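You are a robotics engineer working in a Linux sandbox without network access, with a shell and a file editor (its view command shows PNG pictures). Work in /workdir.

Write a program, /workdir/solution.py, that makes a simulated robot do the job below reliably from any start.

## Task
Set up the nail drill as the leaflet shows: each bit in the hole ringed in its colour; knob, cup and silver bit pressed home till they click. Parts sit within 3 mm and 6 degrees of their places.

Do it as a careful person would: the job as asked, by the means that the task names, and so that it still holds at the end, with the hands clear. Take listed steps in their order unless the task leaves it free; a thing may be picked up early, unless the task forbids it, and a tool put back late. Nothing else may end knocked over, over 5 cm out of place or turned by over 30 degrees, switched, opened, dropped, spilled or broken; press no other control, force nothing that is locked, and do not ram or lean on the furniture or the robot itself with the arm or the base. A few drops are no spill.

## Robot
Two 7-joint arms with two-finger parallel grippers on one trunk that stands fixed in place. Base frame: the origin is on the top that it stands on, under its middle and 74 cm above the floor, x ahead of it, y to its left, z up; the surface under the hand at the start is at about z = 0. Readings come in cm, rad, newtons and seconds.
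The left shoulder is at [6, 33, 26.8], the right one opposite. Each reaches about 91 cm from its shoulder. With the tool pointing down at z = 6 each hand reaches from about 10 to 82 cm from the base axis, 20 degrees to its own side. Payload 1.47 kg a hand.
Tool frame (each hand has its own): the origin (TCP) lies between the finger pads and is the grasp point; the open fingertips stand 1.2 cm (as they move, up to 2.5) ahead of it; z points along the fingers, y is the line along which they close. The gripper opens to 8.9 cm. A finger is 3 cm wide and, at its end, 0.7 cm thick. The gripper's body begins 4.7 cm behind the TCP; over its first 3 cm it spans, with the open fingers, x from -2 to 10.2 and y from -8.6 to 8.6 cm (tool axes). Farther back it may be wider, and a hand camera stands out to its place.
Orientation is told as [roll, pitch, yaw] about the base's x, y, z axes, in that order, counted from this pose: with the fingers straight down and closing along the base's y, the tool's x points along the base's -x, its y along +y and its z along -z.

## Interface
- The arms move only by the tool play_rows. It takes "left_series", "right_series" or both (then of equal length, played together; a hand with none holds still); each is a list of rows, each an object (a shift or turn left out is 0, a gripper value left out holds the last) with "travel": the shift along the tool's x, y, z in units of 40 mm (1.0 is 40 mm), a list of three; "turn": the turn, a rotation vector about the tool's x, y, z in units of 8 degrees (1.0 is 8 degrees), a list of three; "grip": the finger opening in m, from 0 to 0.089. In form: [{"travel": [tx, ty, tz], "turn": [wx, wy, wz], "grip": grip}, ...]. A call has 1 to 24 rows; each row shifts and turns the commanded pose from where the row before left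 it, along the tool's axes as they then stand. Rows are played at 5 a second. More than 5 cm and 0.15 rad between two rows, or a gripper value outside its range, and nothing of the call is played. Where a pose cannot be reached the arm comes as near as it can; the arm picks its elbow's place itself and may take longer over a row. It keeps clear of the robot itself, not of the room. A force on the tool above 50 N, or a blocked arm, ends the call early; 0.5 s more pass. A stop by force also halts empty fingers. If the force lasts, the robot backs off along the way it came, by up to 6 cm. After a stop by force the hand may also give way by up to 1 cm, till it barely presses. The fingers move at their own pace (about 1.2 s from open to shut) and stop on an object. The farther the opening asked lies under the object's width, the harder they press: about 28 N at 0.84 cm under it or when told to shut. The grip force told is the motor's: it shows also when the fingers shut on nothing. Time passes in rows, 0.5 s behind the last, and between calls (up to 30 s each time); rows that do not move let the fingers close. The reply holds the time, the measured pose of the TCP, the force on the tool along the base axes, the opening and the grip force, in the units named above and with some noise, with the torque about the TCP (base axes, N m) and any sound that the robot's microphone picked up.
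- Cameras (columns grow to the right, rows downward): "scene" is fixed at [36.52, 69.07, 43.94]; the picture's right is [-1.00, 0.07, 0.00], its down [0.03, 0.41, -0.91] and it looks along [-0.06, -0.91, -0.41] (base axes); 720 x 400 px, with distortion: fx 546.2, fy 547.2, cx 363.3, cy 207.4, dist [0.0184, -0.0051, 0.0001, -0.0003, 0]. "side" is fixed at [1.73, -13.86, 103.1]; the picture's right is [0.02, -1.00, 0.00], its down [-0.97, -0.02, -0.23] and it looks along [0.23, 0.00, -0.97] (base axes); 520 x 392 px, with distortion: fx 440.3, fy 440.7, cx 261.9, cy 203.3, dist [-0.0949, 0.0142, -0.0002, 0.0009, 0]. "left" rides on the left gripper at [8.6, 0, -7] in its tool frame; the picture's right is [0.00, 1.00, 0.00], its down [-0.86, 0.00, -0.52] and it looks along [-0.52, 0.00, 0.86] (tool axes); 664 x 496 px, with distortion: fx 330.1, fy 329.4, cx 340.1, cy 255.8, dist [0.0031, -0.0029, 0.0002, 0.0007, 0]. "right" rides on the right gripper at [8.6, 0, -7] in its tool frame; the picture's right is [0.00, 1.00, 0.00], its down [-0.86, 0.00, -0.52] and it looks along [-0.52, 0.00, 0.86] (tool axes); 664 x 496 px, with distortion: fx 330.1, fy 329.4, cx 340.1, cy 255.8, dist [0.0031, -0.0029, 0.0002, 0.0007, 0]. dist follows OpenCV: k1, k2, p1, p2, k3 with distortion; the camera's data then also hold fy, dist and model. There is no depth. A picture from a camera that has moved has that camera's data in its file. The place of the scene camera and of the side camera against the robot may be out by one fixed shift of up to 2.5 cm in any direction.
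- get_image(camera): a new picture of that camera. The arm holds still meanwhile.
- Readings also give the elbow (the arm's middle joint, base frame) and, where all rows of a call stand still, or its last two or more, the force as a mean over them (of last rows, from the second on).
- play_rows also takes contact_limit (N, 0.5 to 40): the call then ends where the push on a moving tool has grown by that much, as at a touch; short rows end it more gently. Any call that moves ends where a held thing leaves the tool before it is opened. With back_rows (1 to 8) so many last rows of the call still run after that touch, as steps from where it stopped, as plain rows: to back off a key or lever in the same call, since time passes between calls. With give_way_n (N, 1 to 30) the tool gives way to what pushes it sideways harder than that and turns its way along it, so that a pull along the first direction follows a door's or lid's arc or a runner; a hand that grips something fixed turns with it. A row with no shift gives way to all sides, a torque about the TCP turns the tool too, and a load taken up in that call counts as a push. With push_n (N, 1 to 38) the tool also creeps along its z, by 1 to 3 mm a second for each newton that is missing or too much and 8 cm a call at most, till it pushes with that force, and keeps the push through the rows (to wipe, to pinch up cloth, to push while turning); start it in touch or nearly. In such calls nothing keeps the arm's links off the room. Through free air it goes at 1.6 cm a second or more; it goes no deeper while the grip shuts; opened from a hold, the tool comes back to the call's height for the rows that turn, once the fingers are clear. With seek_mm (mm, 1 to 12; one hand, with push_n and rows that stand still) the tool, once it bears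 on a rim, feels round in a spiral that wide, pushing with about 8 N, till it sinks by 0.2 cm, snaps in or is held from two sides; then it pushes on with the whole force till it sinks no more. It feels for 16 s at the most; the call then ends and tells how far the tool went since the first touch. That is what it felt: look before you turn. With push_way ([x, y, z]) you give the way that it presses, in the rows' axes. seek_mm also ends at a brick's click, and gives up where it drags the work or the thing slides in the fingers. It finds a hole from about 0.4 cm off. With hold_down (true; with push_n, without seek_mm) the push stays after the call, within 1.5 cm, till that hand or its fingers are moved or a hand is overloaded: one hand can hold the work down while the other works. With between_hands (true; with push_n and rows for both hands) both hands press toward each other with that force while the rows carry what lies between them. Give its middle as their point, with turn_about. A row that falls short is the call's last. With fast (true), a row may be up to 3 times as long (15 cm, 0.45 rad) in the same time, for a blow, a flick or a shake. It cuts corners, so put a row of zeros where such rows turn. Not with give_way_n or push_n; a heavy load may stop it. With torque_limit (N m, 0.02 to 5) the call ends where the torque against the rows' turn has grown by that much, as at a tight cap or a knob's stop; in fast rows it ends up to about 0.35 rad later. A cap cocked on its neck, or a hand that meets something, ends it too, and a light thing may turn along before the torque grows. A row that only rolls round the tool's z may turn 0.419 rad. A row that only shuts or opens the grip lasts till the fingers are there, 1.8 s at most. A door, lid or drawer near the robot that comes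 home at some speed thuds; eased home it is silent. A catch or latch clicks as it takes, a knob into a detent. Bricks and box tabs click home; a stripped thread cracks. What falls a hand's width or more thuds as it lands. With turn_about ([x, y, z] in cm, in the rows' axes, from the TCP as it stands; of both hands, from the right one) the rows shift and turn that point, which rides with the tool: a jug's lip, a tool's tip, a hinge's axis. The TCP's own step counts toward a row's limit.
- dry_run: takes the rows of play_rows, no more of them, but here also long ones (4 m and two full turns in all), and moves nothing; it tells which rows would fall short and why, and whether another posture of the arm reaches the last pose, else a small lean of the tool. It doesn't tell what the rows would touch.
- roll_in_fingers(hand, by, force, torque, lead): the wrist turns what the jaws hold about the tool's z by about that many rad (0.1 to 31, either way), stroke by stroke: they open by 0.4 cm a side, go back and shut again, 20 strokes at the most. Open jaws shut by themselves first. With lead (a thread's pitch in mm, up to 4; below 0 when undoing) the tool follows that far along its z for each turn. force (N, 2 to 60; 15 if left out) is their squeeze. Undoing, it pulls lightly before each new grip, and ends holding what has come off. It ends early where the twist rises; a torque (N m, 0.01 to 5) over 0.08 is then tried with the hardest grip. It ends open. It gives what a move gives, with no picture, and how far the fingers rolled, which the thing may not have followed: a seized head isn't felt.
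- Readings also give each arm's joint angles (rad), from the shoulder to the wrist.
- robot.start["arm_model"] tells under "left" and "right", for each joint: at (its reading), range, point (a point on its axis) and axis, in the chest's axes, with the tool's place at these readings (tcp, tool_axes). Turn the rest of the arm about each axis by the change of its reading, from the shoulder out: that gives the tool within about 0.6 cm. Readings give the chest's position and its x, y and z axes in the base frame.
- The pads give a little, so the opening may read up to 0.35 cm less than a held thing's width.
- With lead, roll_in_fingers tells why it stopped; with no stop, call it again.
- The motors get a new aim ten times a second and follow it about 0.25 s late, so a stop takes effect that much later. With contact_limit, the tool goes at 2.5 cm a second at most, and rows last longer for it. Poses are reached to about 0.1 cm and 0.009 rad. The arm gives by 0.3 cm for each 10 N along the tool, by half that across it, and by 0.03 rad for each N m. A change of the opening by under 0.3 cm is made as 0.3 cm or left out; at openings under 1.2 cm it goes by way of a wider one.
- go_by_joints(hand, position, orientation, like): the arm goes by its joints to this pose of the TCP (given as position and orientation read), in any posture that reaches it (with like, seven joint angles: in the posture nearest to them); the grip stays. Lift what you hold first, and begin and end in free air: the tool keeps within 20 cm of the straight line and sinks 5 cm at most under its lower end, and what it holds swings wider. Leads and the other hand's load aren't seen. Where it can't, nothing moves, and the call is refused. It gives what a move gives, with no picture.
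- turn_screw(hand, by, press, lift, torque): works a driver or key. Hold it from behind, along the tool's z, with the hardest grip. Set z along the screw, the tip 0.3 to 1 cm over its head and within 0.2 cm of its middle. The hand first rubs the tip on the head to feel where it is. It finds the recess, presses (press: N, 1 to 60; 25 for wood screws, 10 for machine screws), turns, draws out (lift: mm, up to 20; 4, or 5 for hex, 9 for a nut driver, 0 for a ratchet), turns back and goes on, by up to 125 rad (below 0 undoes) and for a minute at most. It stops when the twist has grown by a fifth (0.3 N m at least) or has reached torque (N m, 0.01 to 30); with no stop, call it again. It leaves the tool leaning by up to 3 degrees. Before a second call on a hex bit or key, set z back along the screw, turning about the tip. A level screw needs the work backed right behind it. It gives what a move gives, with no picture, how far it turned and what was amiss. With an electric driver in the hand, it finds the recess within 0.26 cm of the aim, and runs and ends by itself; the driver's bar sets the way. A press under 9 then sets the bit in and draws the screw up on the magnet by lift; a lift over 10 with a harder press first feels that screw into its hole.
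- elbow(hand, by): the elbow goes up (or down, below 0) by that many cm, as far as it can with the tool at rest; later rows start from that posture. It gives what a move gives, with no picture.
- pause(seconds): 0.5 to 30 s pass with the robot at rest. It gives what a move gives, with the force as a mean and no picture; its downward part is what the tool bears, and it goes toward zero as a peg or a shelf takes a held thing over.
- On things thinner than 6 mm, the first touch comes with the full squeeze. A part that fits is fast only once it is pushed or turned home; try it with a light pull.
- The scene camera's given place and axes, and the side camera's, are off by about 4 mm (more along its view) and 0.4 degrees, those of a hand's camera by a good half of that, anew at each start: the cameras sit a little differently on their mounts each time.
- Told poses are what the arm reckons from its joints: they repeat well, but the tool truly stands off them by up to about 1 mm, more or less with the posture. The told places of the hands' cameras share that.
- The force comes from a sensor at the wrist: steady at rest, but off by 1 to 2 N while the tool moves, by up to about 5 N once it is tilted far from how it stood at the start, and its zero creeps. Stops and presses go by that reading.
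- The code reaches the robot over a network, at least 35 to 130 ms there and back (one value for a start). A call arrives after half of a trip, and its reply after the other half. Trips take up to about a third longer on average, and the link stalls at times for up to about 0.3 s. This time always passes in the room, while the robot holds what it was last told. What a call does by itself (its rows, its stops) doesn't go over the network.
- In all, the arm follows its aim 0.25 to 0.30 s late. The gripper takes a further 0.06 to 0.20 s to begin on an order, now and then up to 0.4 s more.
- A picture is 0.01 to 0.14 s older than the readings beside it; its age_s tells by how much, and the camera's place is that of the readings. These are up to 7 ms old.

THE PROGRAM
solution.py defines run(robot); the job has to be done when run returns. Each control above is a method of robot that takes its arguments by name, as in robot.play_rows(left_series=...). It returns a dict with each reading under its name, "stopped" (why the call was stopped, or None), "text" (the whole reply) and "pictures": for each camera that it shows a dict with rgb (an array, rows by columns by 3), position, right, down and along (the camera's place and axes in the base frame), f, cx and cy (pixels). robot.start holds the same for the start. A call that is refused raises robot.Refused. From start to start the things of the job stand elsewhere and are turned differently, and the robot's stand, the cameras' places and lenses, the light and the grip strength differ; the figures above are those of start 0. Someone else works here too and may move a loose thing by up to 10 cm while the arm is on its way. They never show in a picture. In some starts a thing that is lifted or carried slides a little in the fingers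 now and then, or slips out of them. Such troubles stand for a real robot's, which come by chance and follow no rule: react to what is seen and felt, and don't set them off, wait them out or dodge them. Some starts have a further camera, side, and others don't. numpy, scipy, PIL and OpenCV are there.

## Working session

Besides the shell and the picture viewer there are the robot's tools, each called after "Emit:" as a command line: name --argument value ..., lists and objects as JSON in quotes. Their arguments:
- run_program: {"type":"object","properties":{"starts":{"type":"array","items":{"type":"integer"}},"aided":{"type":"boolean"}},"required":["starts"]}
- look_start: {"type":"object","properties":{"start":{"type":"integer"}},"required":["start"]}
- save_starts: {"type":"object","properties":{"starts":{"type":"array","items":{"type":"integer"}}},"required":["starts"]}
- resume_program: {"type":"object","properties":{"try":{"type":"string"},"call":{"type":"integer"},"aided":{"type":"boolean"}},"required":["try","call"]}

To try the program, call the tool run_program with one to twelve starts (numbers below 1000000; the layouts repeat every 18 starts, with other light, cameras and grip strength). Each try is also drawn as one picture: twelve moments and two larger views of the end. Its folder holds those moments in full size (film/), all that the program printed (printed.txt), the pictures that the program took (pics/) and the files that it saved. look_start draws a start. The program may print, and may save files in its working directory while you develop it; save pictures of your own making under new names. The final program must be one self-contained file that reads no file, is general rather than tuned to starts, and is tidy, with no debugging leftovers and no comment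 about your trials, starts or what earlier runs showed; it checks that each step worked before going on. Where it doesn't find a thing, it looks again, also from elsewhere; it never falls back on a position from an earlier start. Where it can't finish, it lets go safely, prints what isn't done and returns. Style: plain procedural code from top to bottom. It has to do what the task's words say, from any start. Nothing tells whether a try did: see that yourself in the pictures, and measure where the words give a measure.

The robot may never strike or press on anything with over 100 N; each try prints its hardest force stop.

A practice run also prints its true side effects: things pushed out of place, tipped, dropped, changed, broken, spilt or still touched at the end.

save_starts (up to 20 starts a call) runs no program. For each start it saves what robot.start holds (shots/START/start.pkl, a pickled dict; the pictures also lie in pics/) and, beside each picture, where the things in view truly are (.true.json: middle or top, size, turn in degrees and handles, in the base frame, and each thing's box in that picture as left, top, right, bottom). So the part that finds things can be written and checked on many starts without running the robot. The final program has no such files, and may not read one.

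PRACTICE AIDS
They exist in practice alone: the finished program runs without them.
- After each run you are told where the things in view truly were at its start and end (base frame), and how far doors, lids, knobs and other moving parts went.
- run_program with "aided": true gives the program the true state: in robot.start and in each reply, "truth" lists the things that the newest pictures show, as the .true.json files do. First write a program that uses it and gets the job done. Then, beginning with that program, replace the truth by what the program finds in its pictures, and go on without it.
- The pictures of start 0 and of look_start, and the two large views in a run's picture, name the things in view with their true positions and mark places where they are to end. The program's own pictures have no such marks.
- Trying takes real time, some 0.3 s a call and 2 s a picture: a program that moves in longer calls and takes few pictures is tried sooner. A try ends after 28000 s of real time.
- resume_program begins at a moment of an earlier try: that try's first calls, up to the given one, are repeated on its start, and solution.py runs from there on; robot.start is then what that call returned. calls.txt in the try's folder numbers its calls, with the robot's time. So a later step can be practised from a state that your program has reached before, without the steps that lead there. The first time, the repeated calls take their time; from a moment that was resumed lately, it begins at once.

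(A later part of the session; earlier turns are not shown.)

```bash
cd /workdir && cat dev/p5_fit.py dev/p6_find.py
```

```text
# ---------------------------------------------------------------- measuring by edges

SIDES = np.array([X, Y, Z, (X + Y) / 2 ** 0.5, (X - Y) / 2 ** 0.5])


def blocked(points, eye, slabs, grow=0.0):
    """Which slabs stand between each point and the eye."""
    slabs = np.array(slabs, np.float32).reshape(-1, 16)
    planes = (SIDES @ slabs[:, :12].reshape(-1, 3, 4)).astype(np.float32)
    corner = (slabs[:, 12] + slabs[:, 13] - 2 * slabs[:, 15]) / 2 ** 0.5 + slabs[:, 15]
    half = np.c_[slabs[:, 12:15], corner, corner] + np.float32(grow)
    points = np.asarray(points, np.float32)
    enter, leave = np.zeros((len(points), len(slabs)), np.float32), np.ones((len(points), len(slabs)), np.float32)
    for i in range(len(SIDES)):
        here = points @ planes[:, i, :3].T + planes[:, i, 3]
        rate = 1 / (planes[:, i, :3] @ eye.astype(np.float32) + planes[:, i, 3] - here + np.float32(1e-6))
        middle, span = -here * rate, half[:, i] * np.abs(rate)
        enter, leave = np.maximum(enter, middle - span), np.minimum(leave, middle + span)
    return enter < leave


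def slabs_of(name, pose):
    return [slab(pose @ place, size, rounding) for place, size, rounding in model(name)["bulk"]]


def sample(image, pixels):
    """An image's values at pixels; zero outside it."""
    flat = pixels.reshape(-1, 2).astype(np.float32)
    grid = np.concatenate([flat, np.zeros((-len(flat) % 256 + 256, 2), np.float32)]).reshape(-1, 256, 2)
    values = cv2.remap(image, grid, None, cv2.INTER_LINEAR)
    return values.reshape(grid.size // 2, -1)[:len(flat)].reshape(pixels.shape[:-1] + image.shape[2:])


def self_hidden(name, points, owners, eye):
    """Which points on the pieces of a thing its other pieces hide; all in the thing's own frame."""
    own = blocked(points, eye, model(name)["slabs"], -0.02)
    own[np.arange(len(points)), owners] = False
    return own.any(1)


def hidden(view, points, others):
    eye = view["camera"][:3, 3]
    return blocked(points + 0.1 * unit(eye - points), eye, list(others) + view["other hand"], 0.03).any(1)


def contours(view, name, pose, others=()):
    """Points on the edges of a thing that a view shows, and their steps along the edge."""
    shape = model(name)
    eye = apply(inv(pose), view["camera"][:3, 3])
    one, two = (np.sum((eye - shape["edge"]) * shape[side], 1) > 0 for side in ("one", "two"))
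    shown = np.flatnonzero((one != two) | (one & shape["sharp"]))
    shown = shown[~self_hidden(name, shape["edge"][shown], shape["edge owner"][shown], eye)]
    points = apply(pose, shape["edge"][shown])
    shown = shown[~hidden(view, points, others) & (sample(view["free"], project(view, points)) > 0.99)]
    return shape["edge"][shown], shape["along"][shown]


def edge_offsets(view, points, steps, span):
    """How far off its point the nearest clear edge runs, across the expected one; in pixels."""
    pixels = project(view, points)
    along = project(view, points + steps / 2) - project(view, points - steps / 2)
    length = np.linalg.norm(along, axis=1) + 1e-9
    along /= length[:, None]
    across = along[:, ::-1] * (1, -1)
    offsets = np.arange(-span - 1.5, span + 1.6, 0.5)
    line = pixels[:, None] + offsets[:, None] * across[:, None]
    values = sum(sample(view["smooth"], line + k * np.clip(length / 3, 0.7, 3)[:, None, None] * along[:, None])
                 for k in (-1, 0, 1)) / 3
    slope = np.linalg.norm(values[:, 2:] - values[:, :-2], axis=2)
    offsets = offsets[1:-1]
    peak = (slope[:, 1:-1] >= slope[:, 2:]) & (slope[:, 1:-1] > slope[:, :-2])
    liking = peak * np.minimum(slope[:, 1:-1], 9) ** 0.7 * np.exp(-0.5 * (offsets[1:-1] / (0.8 * span)) ** 2)
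    best, row = liking.argmax(1) + 1, np.arange(len(points))
    before, top, after = slope[row, best - 1], slope[row, best], slope[row, best + 1]
    offset = offsets[best] + 0.25 * np.clip((before - after) / np.minimum(before - 2 * top + after, -1e-6), -1, 1)
    clear = np.clip((top - 1.0) / 4, 0, 1) * peak.any(1)
    return pixels, across, offset, clear, np.minimum(length, 8)


def align(sights, slack, axes, others=(), spans=(5, 3, 2, 2)):
    """The one motion that lays the edges of things on those in the pictures.

    Each sight is a view, a name and a pose; slack tells how far they may shift along and turn about the axes.
    Also gives the share of the edges that the pictures bear out, and their length in pixels.
    """
    slack, change, motion = np.array(slack, float), np.zeros(6), np.eye(4)
    nudges = [axes @ frame(*np.split(1e-3 * one, 2)) @ inv(axes) for one in np.eye(6)]
    for span in spans:
        rows, misses, weights, borne, total = [np.zeros((0, 6))], [], [], 0, 0
        for view, name, pose in sights:
            pose = motion @ pose
            local, steps = contours(view, name, pose, others)
            if len(local):
                points = apply(pose, local)
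                pixels, across, offset, clear, length = edge_offsets(view, points, steps @ pose[:3, :3].T, span)
                rows.append(np.column_stack([np.sum((project(view, apply(nudge, points)) - pixels) * across, 1) * 1e3
                                             for nudge in nudges]) * slack)
                misses += list(offset)
                weights += list(clear * length / 2)
                borne += np.sum(length * clear * (np.abs(offset) < 1.3))
                total += length.sum()
        rows, misses, step = np.vstack(rows), np.array(misses), np.zeros(6)
        for scale in (span / 2, span / 3, span / 4):
            weight = np.array(weights) / (1 + ((misses - rows @ step) / scale) ** 2)
            step = np.linalg.solve(rows.T @ (rows * weight[:, None]) + np.eye(6), rows.T @ (weight * misses) - change)
        change += step
        motion = axes @ frame(*np.split(change * slack, 2)) @ inv(axes)
    return motion, borne / max(total, 1), total


def fit(views, name, pose, slack, axes=None, **options):
    """A thing's pose bettered by its edges; the slack counts about its middle and along the base's axes."""
    axes = frame(apply(pose, model(name)["middle"])) if axes is None else axes
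    motion, borne, total = align([(view, name, pose) for view in views], slack, axes, **options)
    return motion @ pose, borne, total


# ---------------------------------------------------------------- finding by colour

# Each colour against the table's, as logarithms: brightness, red over green, blue over green; then their spreads.
COLOURS = {
    "white": (0.65, -0.43, 0.44, 0.22, 0.07, 0.08), "shade": (0.25, -0.33, 0.37, 0.35, 0.11, 0.11),
    "dark": (-0.65, -0.4, 0.48, 0.33, 0.17, 0.12), "hole": (-1.0, -0.35, 0.45, 0.5, 0.25, 0.25),
    "grey": (-0.1, -0.44, 0.5, 0.3, 0.08, 0.07), "clear": (0.15, -0.36, 0.46, 0.16, 0.08, 0.06),
    "steel": (0.2, -0.35, 0.4, 0.35, 0.11, 0.12), "rose": (0.2, -0.13, 0.41, 0.35, 0.08, 0.08),
    "wood": (0.22, -0.25, 0.13, 0.25, 0.05, 0.07), "brass": (0.0, -0.22, -0.42, 0.3, 0.08, 0.17),
    "blue": (-0.1, -0.78, 1.0, 0.35, 0.2, 0.17), "green": (-0.3, -1.15, 0.02, 0.35, 0.25, 0.12),
    "red": (-0.25, 0.55, 0.37, 0.35, 0.17, 0.13), "purple": (-0.1, -0.05, 1.05, 0.35, 0.12, 0.2),
    "yellow": (0.2, -0.3, -0.6, 0.3, 0.08, 0.22), "pink": (0.15, 0.04, 0.57, 0.35, 0.11, 0.1),
    "orange": (-0.1, 0.15, -0.16, 0.33, 0.06, 0.08), "knurl": (-1.0, -0.15, 0.3, 0.35, 0.2, 0.2),
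    "slate": (-0.3, -0.46, 0.51, 0.33, 0.08, 0.07), "ring": (0.25, -0.3, 0.3, 0.25, 0.7, 0.7), "print": (0.45, -0.4, 0.38, 0.4, 0.07, 0.08)}


def shades(view):
    """The picture as brightness and two tints, counted from the table's colour."""
    if "shades" not in view:
        logs = np.log(cv2.GaussianBlur(view["rgb"].astype(np.float32), (0, 0), 0.7) + 3)
        few = logs[::4, ::4].reshape(-1, 3)
        red, blue = few[:, 0] - few[:, 1], few[:, 1] - few[:, 2]
        table = few[(red > 0.25) & (red < 0.8) & (blue > 0.3) & (blue < 0.9) & (few[:, 0] > 3.8)]
        if len(table) > 0.04 * len(few):
            depth = table[:, 0] - table[:, 2]
            low, high = np.percentile(depth, (40, 90))
            W["table colour"][view["hand"]] = np.median(table[(depth >= low) & (depth <= high)], 0)
        logs -= W["table colour"].get(view["hand"], np.log(np.float32([126, 80, 46])))
        view["shades"] = np.dstack([logs.mean(2), logs[..., 0] - logs[..., 1], logs[..., 2] - logs[..., 1]])
    return view["shades"]


def likeness(view, colour):
    """How much each pixel looks like a colour, from 0 to 1."""
    if colour not in view:
        bright, red, blue = np.moveaxis(shades(view), 2, 0)
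        if colour == "table":
            sheen = np.clip((blue - red) / 0.62, 0, 1)
            off = ((red + 0.28 * sheen) / 0.04) ** 2 + ((blue - 0.34 * sheen) / 0.05) ** 2
            off += ((bright - 0.4 * sheen) / np.where(bright < 0, np.float32(0.45), np.float32(0.2))) ** 2
            view["off table"] = off + 5 * sheen ** 2
            view[colour] = 1 / (1 + (off / 16) ** 2)
        else:
            likeness(view, "table")
            mean, spread = np.split(np.float32(COLOURS[colour]), 2)
            off = sum(((plane - m) / s) ** 2 for plane, m, s in zip((bright, red, blue), mean, spread))
            view[colour] = 1 / (1 + (off / 8) ** 2) / (1 + np.exp(np.clip((off - view["off table"]) / 3, -20, 20)))
    return view[colour]


def cover(view, slabs, balls=None, grow=0.0):
    """The pixels in which slabs or balls show."""
    height, width = view["free"].shape
    pixels = np.dstack(np.meshgrid(np.arange(1.5, width, 4), np.arange(1.5, height, 4))).reshape(-1, 2)
    eye, points = view["camera"][:3, 3], on_level(view, pixels, -0.5)
    hit = blocked(points, eye, slabs, grow).any(1)
    if balls is not None:
        towards = unit(points - eye) @ (balls[0] - eye).T
        hit |= ((towards > 0) & (np.sum((balls[0] - eye) ** 2, 1) - towards ** 2 < balls[1] ** 2)).any(1)
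    return cv2.resize(hit.reshape(height // 4, -1).astype(np.float32), (width, height)) > 0.25


def open_pixels(view, skip=()):
    """The pixels in which neither the robot nor a known thing shows."""
    if "covers" not in view:
        balls = [arm_balls(hand, link_poses(hand, view["q"][hand]))[0] for hand in (view["hand"], other_hand(view["hand"]))]
        arms = cover(view, TRUNK, (np.vstack([balls[0][:17], balls[1]]), np.r_[ARM_BALLS[:17, 4], ARM_BALLS[:, 4]] + 0.5), 0.2)
        view["no arm"] = view["free"] * ~arms
        view["covers"] = {None: (None, cover(view, view["other hand"], grow=0.4))}
    taken = view["covers"][None][1]
    for name, pose in W["at"].items():
        if name not in skip:
            if view["covers"].get(name, (None,))[0] is not pose:
                view["covers"][name] = pose, cover(view, slabs_of(name, pose), grow=0.05)
            taken = taken | view["covers"][name][1]
    return view["no arm"] * ~taken


def probes(name):
    """A few points of a thing's faces and edges, spread evenly over each colour."""
    shape = model(name)
    if "probes" not in shape:
        dice, faces = np.random.default_rng(0), []
        colours = [colour for colour in sorted(set(shape["colour"])) if colour in COLOURS]
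        share = np.array([shape["area"][shape["colour"] == colour].sum() for colour in colours]) ** 0.6
        for colour, count in zip(colours, (150 * share / share.sum() + 1).astype(int)):
            running = np.cumsum(shape["area"] * (shape["colour"] == colour))
            faces += list(np.searchsorted(running, (np.arange(count) + dice.random(count)) / count * running[-1]))
        bend = np.linalg.norm(shape["one"] - shape["two"], axis=1)
        running = np.cumsum(np.linalg.norm(shape["along"], axis=1) * bend * shape["outer"])
        edges = np.searchsorted(running, (np.arange(110) + dice.random(110)) / 110 * running[-1])
        shape["probes"] = np.array(faces), edges
    return shape["probes"]


def agreement(view, name, poses, usable, others=None):
    """How well a thing at each pose explains the colours in and around it, and how much of it is in sight.

    A thing that stands among others is hidden by their slabs; else all that is not usable counts as hidden.
    """
    shape, (faces, edges) = model(name), probes(name)
    eye = apply(inv(poses), view["camera"][None, :3, 3])
    facing = np.clip(np.sum(unit(eye - shape["centre"][faces]) * shape["normal"][faces], 2), 0, 0.8) ** 1.5
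    pixels = project(view, apply(poses, shape["centre"][faces]))
    if len(poses) == 1:
        facing *= ~self_hidden(name, shape["centre"][faces], shape["face owner"][faces], eye[0, 0])
    if others is None:
        weight = facing * sample(usable, pixels)
    else:
        weight = facing * sample(view["no arm"], pixels) * ~hidden(view, apply(poses[0], shape["centre"][faces]), others)
    inside = np.zeros(facing.shape)
    for colour in set(shape["colour"][faces]):
        these = shape["colour"][faces] == colour
        inside[:, these] = sample(likeness(view, colour), pixels[:, these])
    sight = unit(eye - shape["edge"][edges])
    one, two = (np.sum(sight * shape[side][edges], 2, keepdims=True) for side in ("one", "two"))
    outward = shape["one"][edges] * np.abs(two) + shape["two"][edges] * np.abs(one) + 1e-6
    outward = unit(outward - sight * np.sum(outward * sight, 2, keepdims=True))
    gap = 0.04 * shape["reach"] ** 0.5 + 2.5 * np.linalg.norm(eye, axis=2, keepdims=True) / view["focal"][0]
    pixels = project(view, apply(poses, shape["edge"][edges] + gap * outward))
    rim = ((one * two)[..., 0] < 0.02) * sample(usable, pixels)
    outside = 0.6 * (1 - sample(likeness(view, KEYS[kind(name)]), pixels)) + 0.4 * sample(likeness(view, "table"), pixels)
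    inside = np.sum(weight * inside, 1) / (weight.sum(1) + 0.03 * facing.sum(1) + 1e-9)
    outside = (np.sum(rim * outside, 1) + 1.7) / (rim.sum(1) + 2)
    return inside * outside ** 1.5, weight.sum(1) / (facing.sum(1) + 1e-9)


def resting_poses(name):
    """The ways in which a thing can lie on a level top."""
    shape, poses = model(name), []
    for tilt, lift in RESTS[kind(name)]:
        pose = frame(turn=X * np.radians(tilt))
        middle, lowest = apply(pose, shape["middle"]), apply(pose, shape["edge"])[:, 2].min()
        poses.append(shifted(pose, (-middle[0], -middle[1], lift - lowest)))
    return poses


def spin(poses, centres, angles):
    """Poses turned about upright axes through the centres."""
    turn = np.tile(np.eye(4), (len(angles), 1, 1))
    turn[:, :3, :3] = rot(angles[:, None] * Z)
    return shifted(turn @ shifted(poses, -centres), centres)


def best_pose_at(view, name, rest, seed, usable):
    """A random search for the pose that best explains the picture around a pixel of the thing's key colour."""
    shape, dice = model(name), W["dice"]
    faces = probes(name)[0]
    keyed = apply(rest, shape["centre"][faces[shape["colour"][faces] == KEYS[kind(name)]]])
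    count = int(np.clip(60 * shape["reach"], 100, 700))
    anchors = keyed[dice.integers(len(keyed), size=count)]
    places = on_level(view, np.tile(seed, (count, 1)), anchors[:, 2])
    poses = shifted(spin(np.tile(rest, (count, 1, 1)), anchors, dice.uniform(0, 2 * np.pi, count)), places - anchors)
    shift, turn = 0.25 * shape["reach"] ** 0.7, 0.25
    for _ in range(6):
        score, seen = agreement(view, name, poses, usable)
        best = np.argsort(-score * np.minimum(seen + 0.4, 1))[:12]
        poses = poses[np.r_[best, best[dice.integers(1 + dice.integers(12, size=120))]]]
        noise = dice.normal(0, 1, (len(poses), 3)) * (np.arange(len(poses)) >= 12)[:, None]
        poses = shifted(spin(poses, apply(poses, [shape["middle"]])[:, 0], noise[:, 2] * turn), noise * (shift, shift, 0))
        shift, turn = 0.62 * shift, 0.62 * turn
    return poses[0], score[best[0]]


def scale_at(view, point):
    """Pixels to the centimetre at a point."""
    return view["focal"][0] / max(3.0, (point - view["camera"][:3, 3]) @ view["camera"][:3, 2])


def middle_of(name, pose):
    return apply(pose, model(name)["middle"])


def judge(views, name, pose, skip, among=False):
    """How well a pose agrees with the colours of each picture, and how well each shows it."""
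    scores, weights, middle = np.zeros(len(views)), np.zeros(len(views)), middle_of(name, pose)
    others = occluders(skip) if among else None
    for i, view in enumerate(views):
        scale = scale_at(view, middle)
        if np.all(np.abs(project(view, middle) - view["centre"]) < view["centre"] + 0.5 * scale * model(name)["reach"]):
            score, seen = agreement(view, name, pose[None], open_pixels(view, skip), others)
            scores[i], weights[i] = score[0], seen[0] ** 2 * (scale / 8) ** 3
    return scores, weights


def weigh(views, name, pose, skip, among=False, slack=ON_TOP, axes=None):
    """A pose bettered by its edges, and a score for how well it explains the pictures."""
    weights = judge(views, name, pose, skip, among)[1]
    best = [views[i] for i in np.argsort(-weights)[:3] if weights[i] > 0.2 * weights.max()]
    span = int(np.clip(0.5 * scale_at(best[0], pose[:3, 3]), 5, 12)) if best else 5
    pose, borne, _ = fit(best, name, pose, slack, axes, others=occluders(skip), spans=(span, 4, 3, 2))
    scores, weights = judge(views, name, pose, skip, among)
    return scores @ weights / (weights.sum() + 0.1) * (0.2 + 0.8 * borne), pose


def reversed_pose(name, pose):
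    """The thing in the same place with its ends swapped."""
    return spin(pose[None], middle_of(name, pose)[None], np.array([np.pi]))[0]


def on_table(view, pose, name, usable):
    """Whether the picture shows table all round a thing."""
    angles = np.arange(40) * 2.4
    spread = np.linspace(1.0, 4.0, 40) + model(name)["reach"]
    ring = middle_of(name, pose) * (1, 1, 0) + spread[:, None] * np.c_[np.cos(angles), np.sin(angles), 0 * angles]
    weight = sample(usable, project(view, ring))
    return weight @ sample(likeness(view, "table"), project(view, ring)) > 0.2 * weight.sum()


def guesses_on_top(view, name, skip, near, radius, rests, level):
    """Poses of a thing that rests on a level top, one for each patch of its key colour."""
    shape, usable = model(name), open_pixels(view, skip)
    ground = on_level(view, np.dstack(np.meshgrid(*[np.arange(0.0, n, 2) for n in usable.shape[::-1]])), level + 1)
    size = np.ptp(shape["centre"][shape["colour"] == KEYS[kind(name)]], axis=0).min().clip(0.8, 6)
    scale = scale_at(view, ground[len(ground) // 3, ground.shape[1] // 2])
    strength = cv2.GaussianBlur((likeness(view, KEYS[kind(name)]) * usable)[::2, ::2], (0, 0), 0.1 * size * scale)
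    strength *= (np.linalg.norm(ground[..., :2] - near[:2], axis=2) < radius + shape["reach"]) & within_reach(ground)
    strength *= strength > 0.25
    strength *= 0.1 + cv2.blur(likeness(view, "table")[::2, ::2], (int(scale * (1 + shape["reach"])) | 1,) * 2)
    for _ in range(6):
        row, column = np.unravel_index(strength.argmax(), strength.shape)
        if not strength[row, column]:
            return
        strength *= np.linalg.norm(ground - ground[row, column], axis=2) > 0.5 + 0.7 * shape["reach"]
        for rest in resting_poses(name)[:rests]:
            pose, score = best_pose_at(view, name, shifted(rest, Z * level), 2.0 * np.array([column, row]), usable)
            if score > 0.25 and (level or on_table(view, pose, name, usable)):
                yield pose
                if kind(name) in ("base", "block", "cup", "handpiece"):
                    yield reversed_pose(name, pose)


def search(views, name, fresh=1, near=np.zeros(3), radius=np.inf, rests=None, least=0.33):
    """The pose of a thing that is looked for in the newest pictures and judged in all; None if it is not seen."""
    skip = (name,) + BENEATH.get(kind(name), ())
    found = [(least, None)]
    for view in views[-fresh:]:
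        for pose in guesses_on_top(view, name, skip, near, radius, rests, 0.0):
            found.append(weigh(views, name, pose, skip))
    if "rack" in W["at"] and kind(name) in RACKED:
        for x in RACK_SLOTS:
            mouth = W["at"]["rack"] @ frame((x, 0, RACK_TOP))
            taken = any(np.linalg.norm(pose[:2, 3] - mouth[:2, 3]) < 1 for other, pose in W["at"].items() if other != name)
            if not taken and np.linalg.norm(mouth[:2, 3] - near[:2]) < radius + 1:
                found.append(weigh(views, name, shifted(mouth, -Z * RACK_DEPTH), skip, True, IN_HOLE, mouth))
    W["found"] = found  #DEV
    return max(found, key=lambda one: one[0])[1]


def within_reach(points):
    """Whether points lie within the arms' reach and on this side of the wall."""
    near = np.linalg.norm(np.abs(points[..., :2]) - (6, 33), axis=-1) < 95
    return near & (gaps(points, W["walls"]) > -2) if "leaflet" in W["at"] else near
```

```bash
cd /workdir && cat dev/p7_survey.py dev/p8_work.py
```

```text
# ---------------------------------------------------------------- the survey

GROUND = np.stack(np.meshgrid(np.arange(-12, 100, 2.0), np.arange(-86, 87, 2.0), [0.5]), -1)[:, :, 0]
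LOOSE = ["rack", "block", "handpiece", "hood", "cup", "knob", "purple sleeve 1", "purple sleeve 2",
         "orange sleeve 1", "orange sleeve 2"]


def calibrate(hand, views):
    """Finds how a hand's camera truly sits from where the fingers show at several openings."""
    free = np.ones_like(views[0]["free"])
    free[410:] = 0
    tries = []
    for x in (-0.3, 0, 0.3):
        for y in (-0.2, 0, 0.2):
            camera = shifted(W["told mount"][hand], (x, y, 0))
            sights = [({**view, "camera": camera, "free": free, "other hand": []}, "finger", pose)
                      for view in views for pose in finger_poses(view["width"])]
            motion, borne, _ = align(sights, (0.25, 0.25, 0.3, 0.002, 0.002, 0.002), camera, spans=(8, 6, 4, 3, 2))
            tries.append((borne, inv(motion) @ camera))
    borne, mount = max(tries, key=lambda one: one[0])
    if borne > 0.5:
        W["mount"][hand] = mount
    log("calib", hand, round(borne, 2), (inv(W["told mount"][hand]) @ W["mount"][hand])[:3, 3])  #DEV


def wall(side, distance):
    return slab(frame((distance + 20) * side, Z * np.arctan2(side[1], side[0])), (40, 400, 200))


def find_leaflet(views):
    """The leaflet stands behind the drill's base and faces the same way."""
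    dice, base = W["dice"], W["at"]["base"]
    guess, spread = np.array([[0, 22, 0.0]]), np.array([10, 7, 0.15])
    for _ in range(7):
        tries = np.vstack([guess, guess[dice.integers(len(guess), size=300)] + dice.normal(0, spread, (300, 3))])
        poses = np.array([base @ frame((x, y, 0), Z * yaw) for x, y, yaw in tries])
        scores, seen = np.array([agreement(view, "leaflet", poses, open_pixels(view)) for view in views]).transpose(1, 0, 2)
        score = np.sum(scores * seen, 0) / (seen.sum(0) + 0.2)
        guess, spread = tries[np.argsort(-score)[:10]], 0.6 * spread
    pose, borne, total = fit(views, "leaflet", poses[score.argmax()], ON_TOP, others=occluders(), spans=(10, 6, 4, 3))
    log("leaflet", round(score.max(), 2), round(borne, 2), round(total), pp(pose))  #DEV
    return pose if score.max() > 0.4 and borne > 0.3 else None


def take_stock(views):
    """Notes which parts of the table the pictures show sharply; the wall stands at its edge behind the leaflet."""
    for view in views:
        pixels = project(view, GROUND)
        shown = sample(open_pixels(view), pixels) > 0.99
        distance = np.linalg.norm(GROUND - view["camera"][:3, 3], axis=2)
        W["unseen"] *= np.where(shown, np.clip(distance / 70, 0, 1) ** 3, 1)
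        W["table"] |= ndimage.binary_opening(shown & (sample(likeness(view, "table"), pixels) > 0.7), np.ones((3, 3)))
    back = max((X, Y, -Y), key=lambda side: side @ W["at"]["base"][:3, 1])
    edge = np.max(GROUND[W["table"]] @ back, initial=0)
    W["walls"] = [wall(back, max(edge, apply(W["at"]["leaflet"], (0, 15, 0)) @ back))]


def place_at(name, pose):
    """Notes where a thing stands; what sits in or on it goes along."""
    if name in W["at"]:
        for part, holder in W["in"].items():
            if holder == name and part in W["at"]:
                place_at(part, pose @ inv(W["at"][name]) @ W["at"][part])
    W["at"][name] = pose


def found_at(name, pose):
    """Notes where a loose thing was seen, with the rack or the rest that bears it."""
    place_at(name, pose)
    W["in"].pop(name, None)
    if name in RACKED and not is_lying(pose):
        W["in"][name] = "rack"
    if name == "handpiece" and pose[2, 3] > 1.5:
        W["at"]["rest"] = frame(apply(pose, Z * 4.6) * (1, 1, 0), Z * np.arctan2(pose[1, 2], pose[0, 2]))


def identify(names, fresh, **where):
    """Looks for the things that are not yet known in the newest pictures."""
    for name in names:
        pose = None if name in W["at"] else search(W["views"], name, fresh, **where)
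        if pose is not None:
            log("found", name, round(max(one[0] for one in W["found"]), 2), pp(pose))  #DEV
            found_at(name, pose)


def look_over(hand, eyes, target, extra=0.0):
    """Takes a picture of the target from the handiest of several places; tells whether one was in reach."""
    tools = np.concatenate([viewpoints(hand, eye, target) for eye in eyes])
    if not stand_at(hand, tools, np.repeat(extra + np.zeros(len(eyes)), 12)):
        return False
    W["views"] = W["views"][-7:] + [look(hand)]
    return True


def find_station():
    """Finds the drill's base and the leaflet from high up, where nothing on the table can be in the way."""
    W["walls"] = [slab(frame((60, 0, 0)), (80, 300, 28)), wall(X, 70), wall(Y, 47), wall(-Y, 47)]
    for hand in HANDS:
        move(hand, (shifted(W["tool"][hand], Z * max(1, 40 - W["tool"][hand][2, 3])), 4))
        views = [look(hand)]
        for width in (5, 2):
            set_width(hand, width)
            views.append(look(hand))
        set_width(hand, OPEN)
        calibrate(hand, views)
    order = sorted(HANDS, key=lambda hand: SIDE[hand] * W["tool"][hand][1, 3])
    for count, (eye, target) in enumerate((((33, 20, 48), (33, 16, 0)), ((40, 16, 48), (52, 14, 0)),
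                                           ((36, 30, 46), (42, 38, 0)), ((26, 14, 46), (26, 4, 0)))):
        for hand in order:
            look_over(hand, [np.multiply(eye, (1, SIDE[hand], 1))], np.multiply(target, (1, SIDE[hand], 1)))
        if count and W["views"]:
            W["at"].clear()
            identify(["base"], len(W["views"]))
            leaflet = find_leaflet(W["views"]) if W["at"] else None
            if leaflet is not None:
                W["at"]["leaflet"] = leaflet
                return take_stock(W["views"])
    raise Trouble("the drill's base and the leaflet were not found")


def hunt(names, near, spread, rests=None):
    """Looks at the parts of the table that have not been seen sharply, until the things are found."""
    for count in range(20):
        missing = [name for name in names if name not in W["at"]]
        if not missing:
            return
        slabs = obstacles()
        chance = W["unseen"] * (gaps(GROUND, slabs) > 0.5) * within_reach(GROUND) * np.where(W["table"], 1, 0.5)
        chance = chance / (1 + (np.linalg.norm(GROUND[..., :2] - near[:2], axis=2) / spread) ** 4)
        target = GROUND.reshape(-1, 3)[(ndimage.gaussian_filter(chance, 3) * chance ** 0.3).argmax()]
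        patch = np.linalg.norm(GROUND - target, axis=2) < 12
        eyes = target + np.array([(x, y, z) for x in (-13, 0, 13) for y in (-13, 0, 13) for z in (27, 36)])
        gain = np.array([chance[patch] @ ~blocked(GROUND[patch], eye, slabs).any(1) for eye in eyes])
        log("hunt", missing, target)  #DEV
        for hand in sorted(HANDS, key=lambda hand: -SIDE[hand] * target[1]):
            if not W["held"].get(hand):
                park(other_hand(hand))
                if look_over(hand, eyes, target, 4 * (1 - gain / (gain.max() + 1e-12)) + 0.05 * eyes[:, 2]):
                    take_stock(W["views"][-1:])
                    identify(missing, 1, rests=rests if count < 8 else None)
                    break
        W["unseen"][np.linalg.norm(GROUND - target, axis=2) < 7] *= 0.3
    raise Trouble("not found: " + ", ".join(name for name in names if name not in W["at"]))


def park(hand):
    """Takes an idle hand up and out to its own side."""
    if hand in W["park"]:
        return travel(hand, W["park"][hand])
    spots = np.multiply([(22, 50, 38), (28, 42, 40), (30, 35, 42), (32, 28, 44)], (1, SIDE[hand], 1))
    tools = np.array([frame(spot, rot(Z * yaw) @ TOOL_DOWN) for spot in spots for yaw in np.arange(8) * np.pi / 4])
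    if not stand_at(hand, tools, np.repeat(np.arange(len(spots)), 8)):
        raise Trouble(f"the {hand} arm cannot get out of the way")
    W["park"][hand] = W["q"][hand]


def look_closely(target, sides, distance):
    """A picture of a place from one of the given sides, by whichever hand gets there."""
    eyes = [target + distance * unit(side + Z * rise) for rise in (1.3, 2.5) for side in sides]
    for hand in sorted(HANDS, key=lambda hand: -SIDE[hand] * target[1]):
        if not W["held"].get(hand):
            park(other_hand(hand))
            extra = [9 * blocked([target], eye, occluders(), -1).any() + 0.1 * eye[2] for eye in eyes]
            if look_over(hand, eyes, target, np.array(extra)):
                return True
    return False


def survey():
    """Finds every part."""
    find_station()
    for hand in HANDS:
        park(hand)
    identify(LOOSE, len(W["views"]), rests=1)
    hunt(["rack"], W["at"]["base"][:3, 3], 40)
    rack = W["at"]["rack"]
    if look_closely(apply(rack, Z * 3), [rack[:3, 1], -rack[:3, 1]], 25):
        pose = search(W["views"], "rack", near=rack[:3, 3], radius=5)
        W["at"]["rack"] = rack if pose is None else pose
        take_stock(W["views"][-1:])
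    identify(LOOSE, 1, rests=1)
    identify(RACKED, len(W["views"]), rests=1)
    hunt(LOOSE + RACKED, W["at"]["base"][:3, 3], 40, rests=1)


# ---------------------------------------------------------------- choosing a grip

# Where each part is held: the height on it, how far the fingertips reach past that, and its width there.
GRIPS = {"block": (1.7, 0.55, 5.0), "hood": (4.4, 1.2, 5.7), "knob": (1.05, 0.55, 2.76), "cup": (3.3, 1.0, 3.6),
         "handpiece": (6.3, 0.8, 2.4), "brush": (4.1, 0.8, 1.2), "purple sleeve": (1.45, 0.5, 1.3),
         "orange sleeve": (1.45, 0.5, 1.3), "green bit": (3.3, 0.6, 1.0), "yellow bit": (3.6, 0.75, 1.0),
         "pink bit": (3.05, 0.6, 0.9), "white bit": (3.25, 0.65, 0.8), "silver bit": (3.45, 0.7, 0.7),
         "red bit": (3.2, 0.6, 1.2), "blue bit": (3.15, 0.65, 1.1)}
PAD, GAPE, LET_GO = 3.1, 1.6, 0.7


def seat(holder, spot, mouth, depth, hole=True, click=False):
    """Where a part belongs: in a hole of its holder or over a peg, whose mouth is at the given height."""
    return dict(holder=holder, foot=frame((*spot, mouth - depth)), depth=depth, hole=hole, click=click)


def home(place):
    return W["at"][place["holder"]] @ place["foot"]


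def spins(name, count=16):
    """The turns about its own axis that leave a part the same."""
    count = {"block": 1, "hood": 2}.get(name, count)
    return np.array([frame(turn=Z * 2 * np.pi * i / count) for i in range(count)])


def spun_like(name, pose, like):
    """The same placing of a part, turned about its axis to be as near as can be to another."""
    turn = inv(pose) @ like
    angle = np.arctan2(turn[1, 0] - turn[0, 1], turn[0, 0] + turn[1, 1])
    step = {"block": 2 * np.pi, "hood": np.pi}.get(name, 1e-6)
    return pose @ frame(turn=Z * step * np.round(angle / step))


def is_lying(pose):
    return pose[2, 2] < 0.7


def ways_to_hold(name, pose):
    """Tool poses in a part's own frame, what each costs, and the poses of the part that they may be applied to."""
    height, deep, width = GRIPS[kind(name)]
    holds, costs = [], []

    def add(tilt, along, deep, flip, cost):
        slant = frame(Z * height, Y * (np.pi - tilt))
        holds.append(slant @ frame((-along, 0, deep - fingertip(width)), Z * flip))
        costs.append(cost)

    if not is_lying(pose):
        for tilt in np.radians([0, -15, 15, -30, 30, -45]):
            for flip in (0, np.pi) if name == "block" else (0,):
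                add(tilt, 0, deep, flip, 4 * abs(tilt))
        return np.array(holds), np.array(costs), pose @ spins(name)
    pose = axis_frame(pose[:3, 3], pose[:3, 2])
    above = apply(pose, Z * height)[2] - 0.5 * (pose[2, 3] > 1.5 and name == "handpiece") - 0.05
    deep = min(deep, 0.65 * above)
    for lean in np.radians([8, 16, 24, 32, 40, 48, 56]):
        inset = (above + 0.33 * (np.sin(lean) + np.cos(lean) - 1) - deep * np.cos(lean)) / np.sin(lean)
        for flip in (0, np.pi) if inset > 0.4 else ():
            add(np.arccos(pose[2, 2]) - lean, min(inset, 2.2) - PAD / 2, deep, flip, 0.5 * (flip == 0))
    return np.array(holds), np.array(costs), pose[None]


def best_paths(hand, paths, width, slabs, extra):
    """The cost, the path and the first posture of the best path in each row."""
    cost = hand_costs(paths.reshape(-1, *paths.shape[2:]), width, slabs).reshape(paths.shape[:2]) + extra
    q, fits = np.zeros((*cost.shape, 7)), np.isfinite(cost)
    if fits.any():
        strain, q[fits] = postures(hand, paths[fits], slabs, W["park"][other_hand(hand)])
        cost[fits] += strain
    rows, best = np.arange(len(cost)), cost.argmin(1)
    return cost[rows, best], paths[rows, best], q[rows, best]


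def pick_paths(name, poses, holds):
    """For each hold and each pose of a part: the tool above it, and at it."""
    tools = poses[None] @ holds[:, None]
    rise = Z * 4.5 if is_lying(poses[0]) else poses[0, :3, 2] * 4.5
    return np.stack([shifted(tools, rise), tools], 2)


def short_by(name, holds, place):
    """How far short of its seat a part has to be let go, for the fingers to stay clear."""
    corners = [(x, 0, fingertip(GRIPS[kind(name)][2]) - 0.33) for x in (0.33 - PAD / 2, PAD / 2 - 0.33)]
    lowest = apply(holds, corners)[..., 2].min(1) - 0.33
    return np.maximum(0, place["depth"] * place["hole"] + 0.25 - lowest)


def plan_placing(hand, name, holds, place):
    """For each hold, the best way down to the seat: cost, tool poses and first posture."""
    short = short_by(name, holds, place)
    heights = np.c_[0 * short + place["depth"] + (5.5 if name == "hood" else 4.5), short]
    paths = shifted(np.repeat((home(place) @ spins(name)[None] @ holds[:, None])[:, :, None], 2, 2),
                    heights[:, None, :, None] * home(place)[:3, 2])
    extra = np.where(short > place["depth"] - 0.45, np.inf, 2 * short)
    return best_paths(hand, paths, GRIPS[kind(name)][2] + LET_GO, obstacles((name,)), extra[:, None])


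def plan_fetch(name, place):
    """The hand and the hold with which a part can both be taken and be brought to its seat."""
    holds, costs, poses = ways_to_hold(name, W["at"][name])
    plans = []
    for hand in HANDS:
        cost, paths, q = best_paths(hand, pick_paths(name, poses, holds), GRIPS[kind(name)][2] + GAPE,
                                    obstacles((name,)), costs[:, None])
        fits = np.isfinite(cost)
        if place and fits.any():
            cost[fits] += plan_placing(hand, name, holds[fits], place)[0]
        best = cost.argmin()
        plans.append(dict(cost=cost[best], hand=hand, hold=holds[best], path=paths[best], q=q[best]))
    return min(plans, key=lambda plan: plan["cost"])
```

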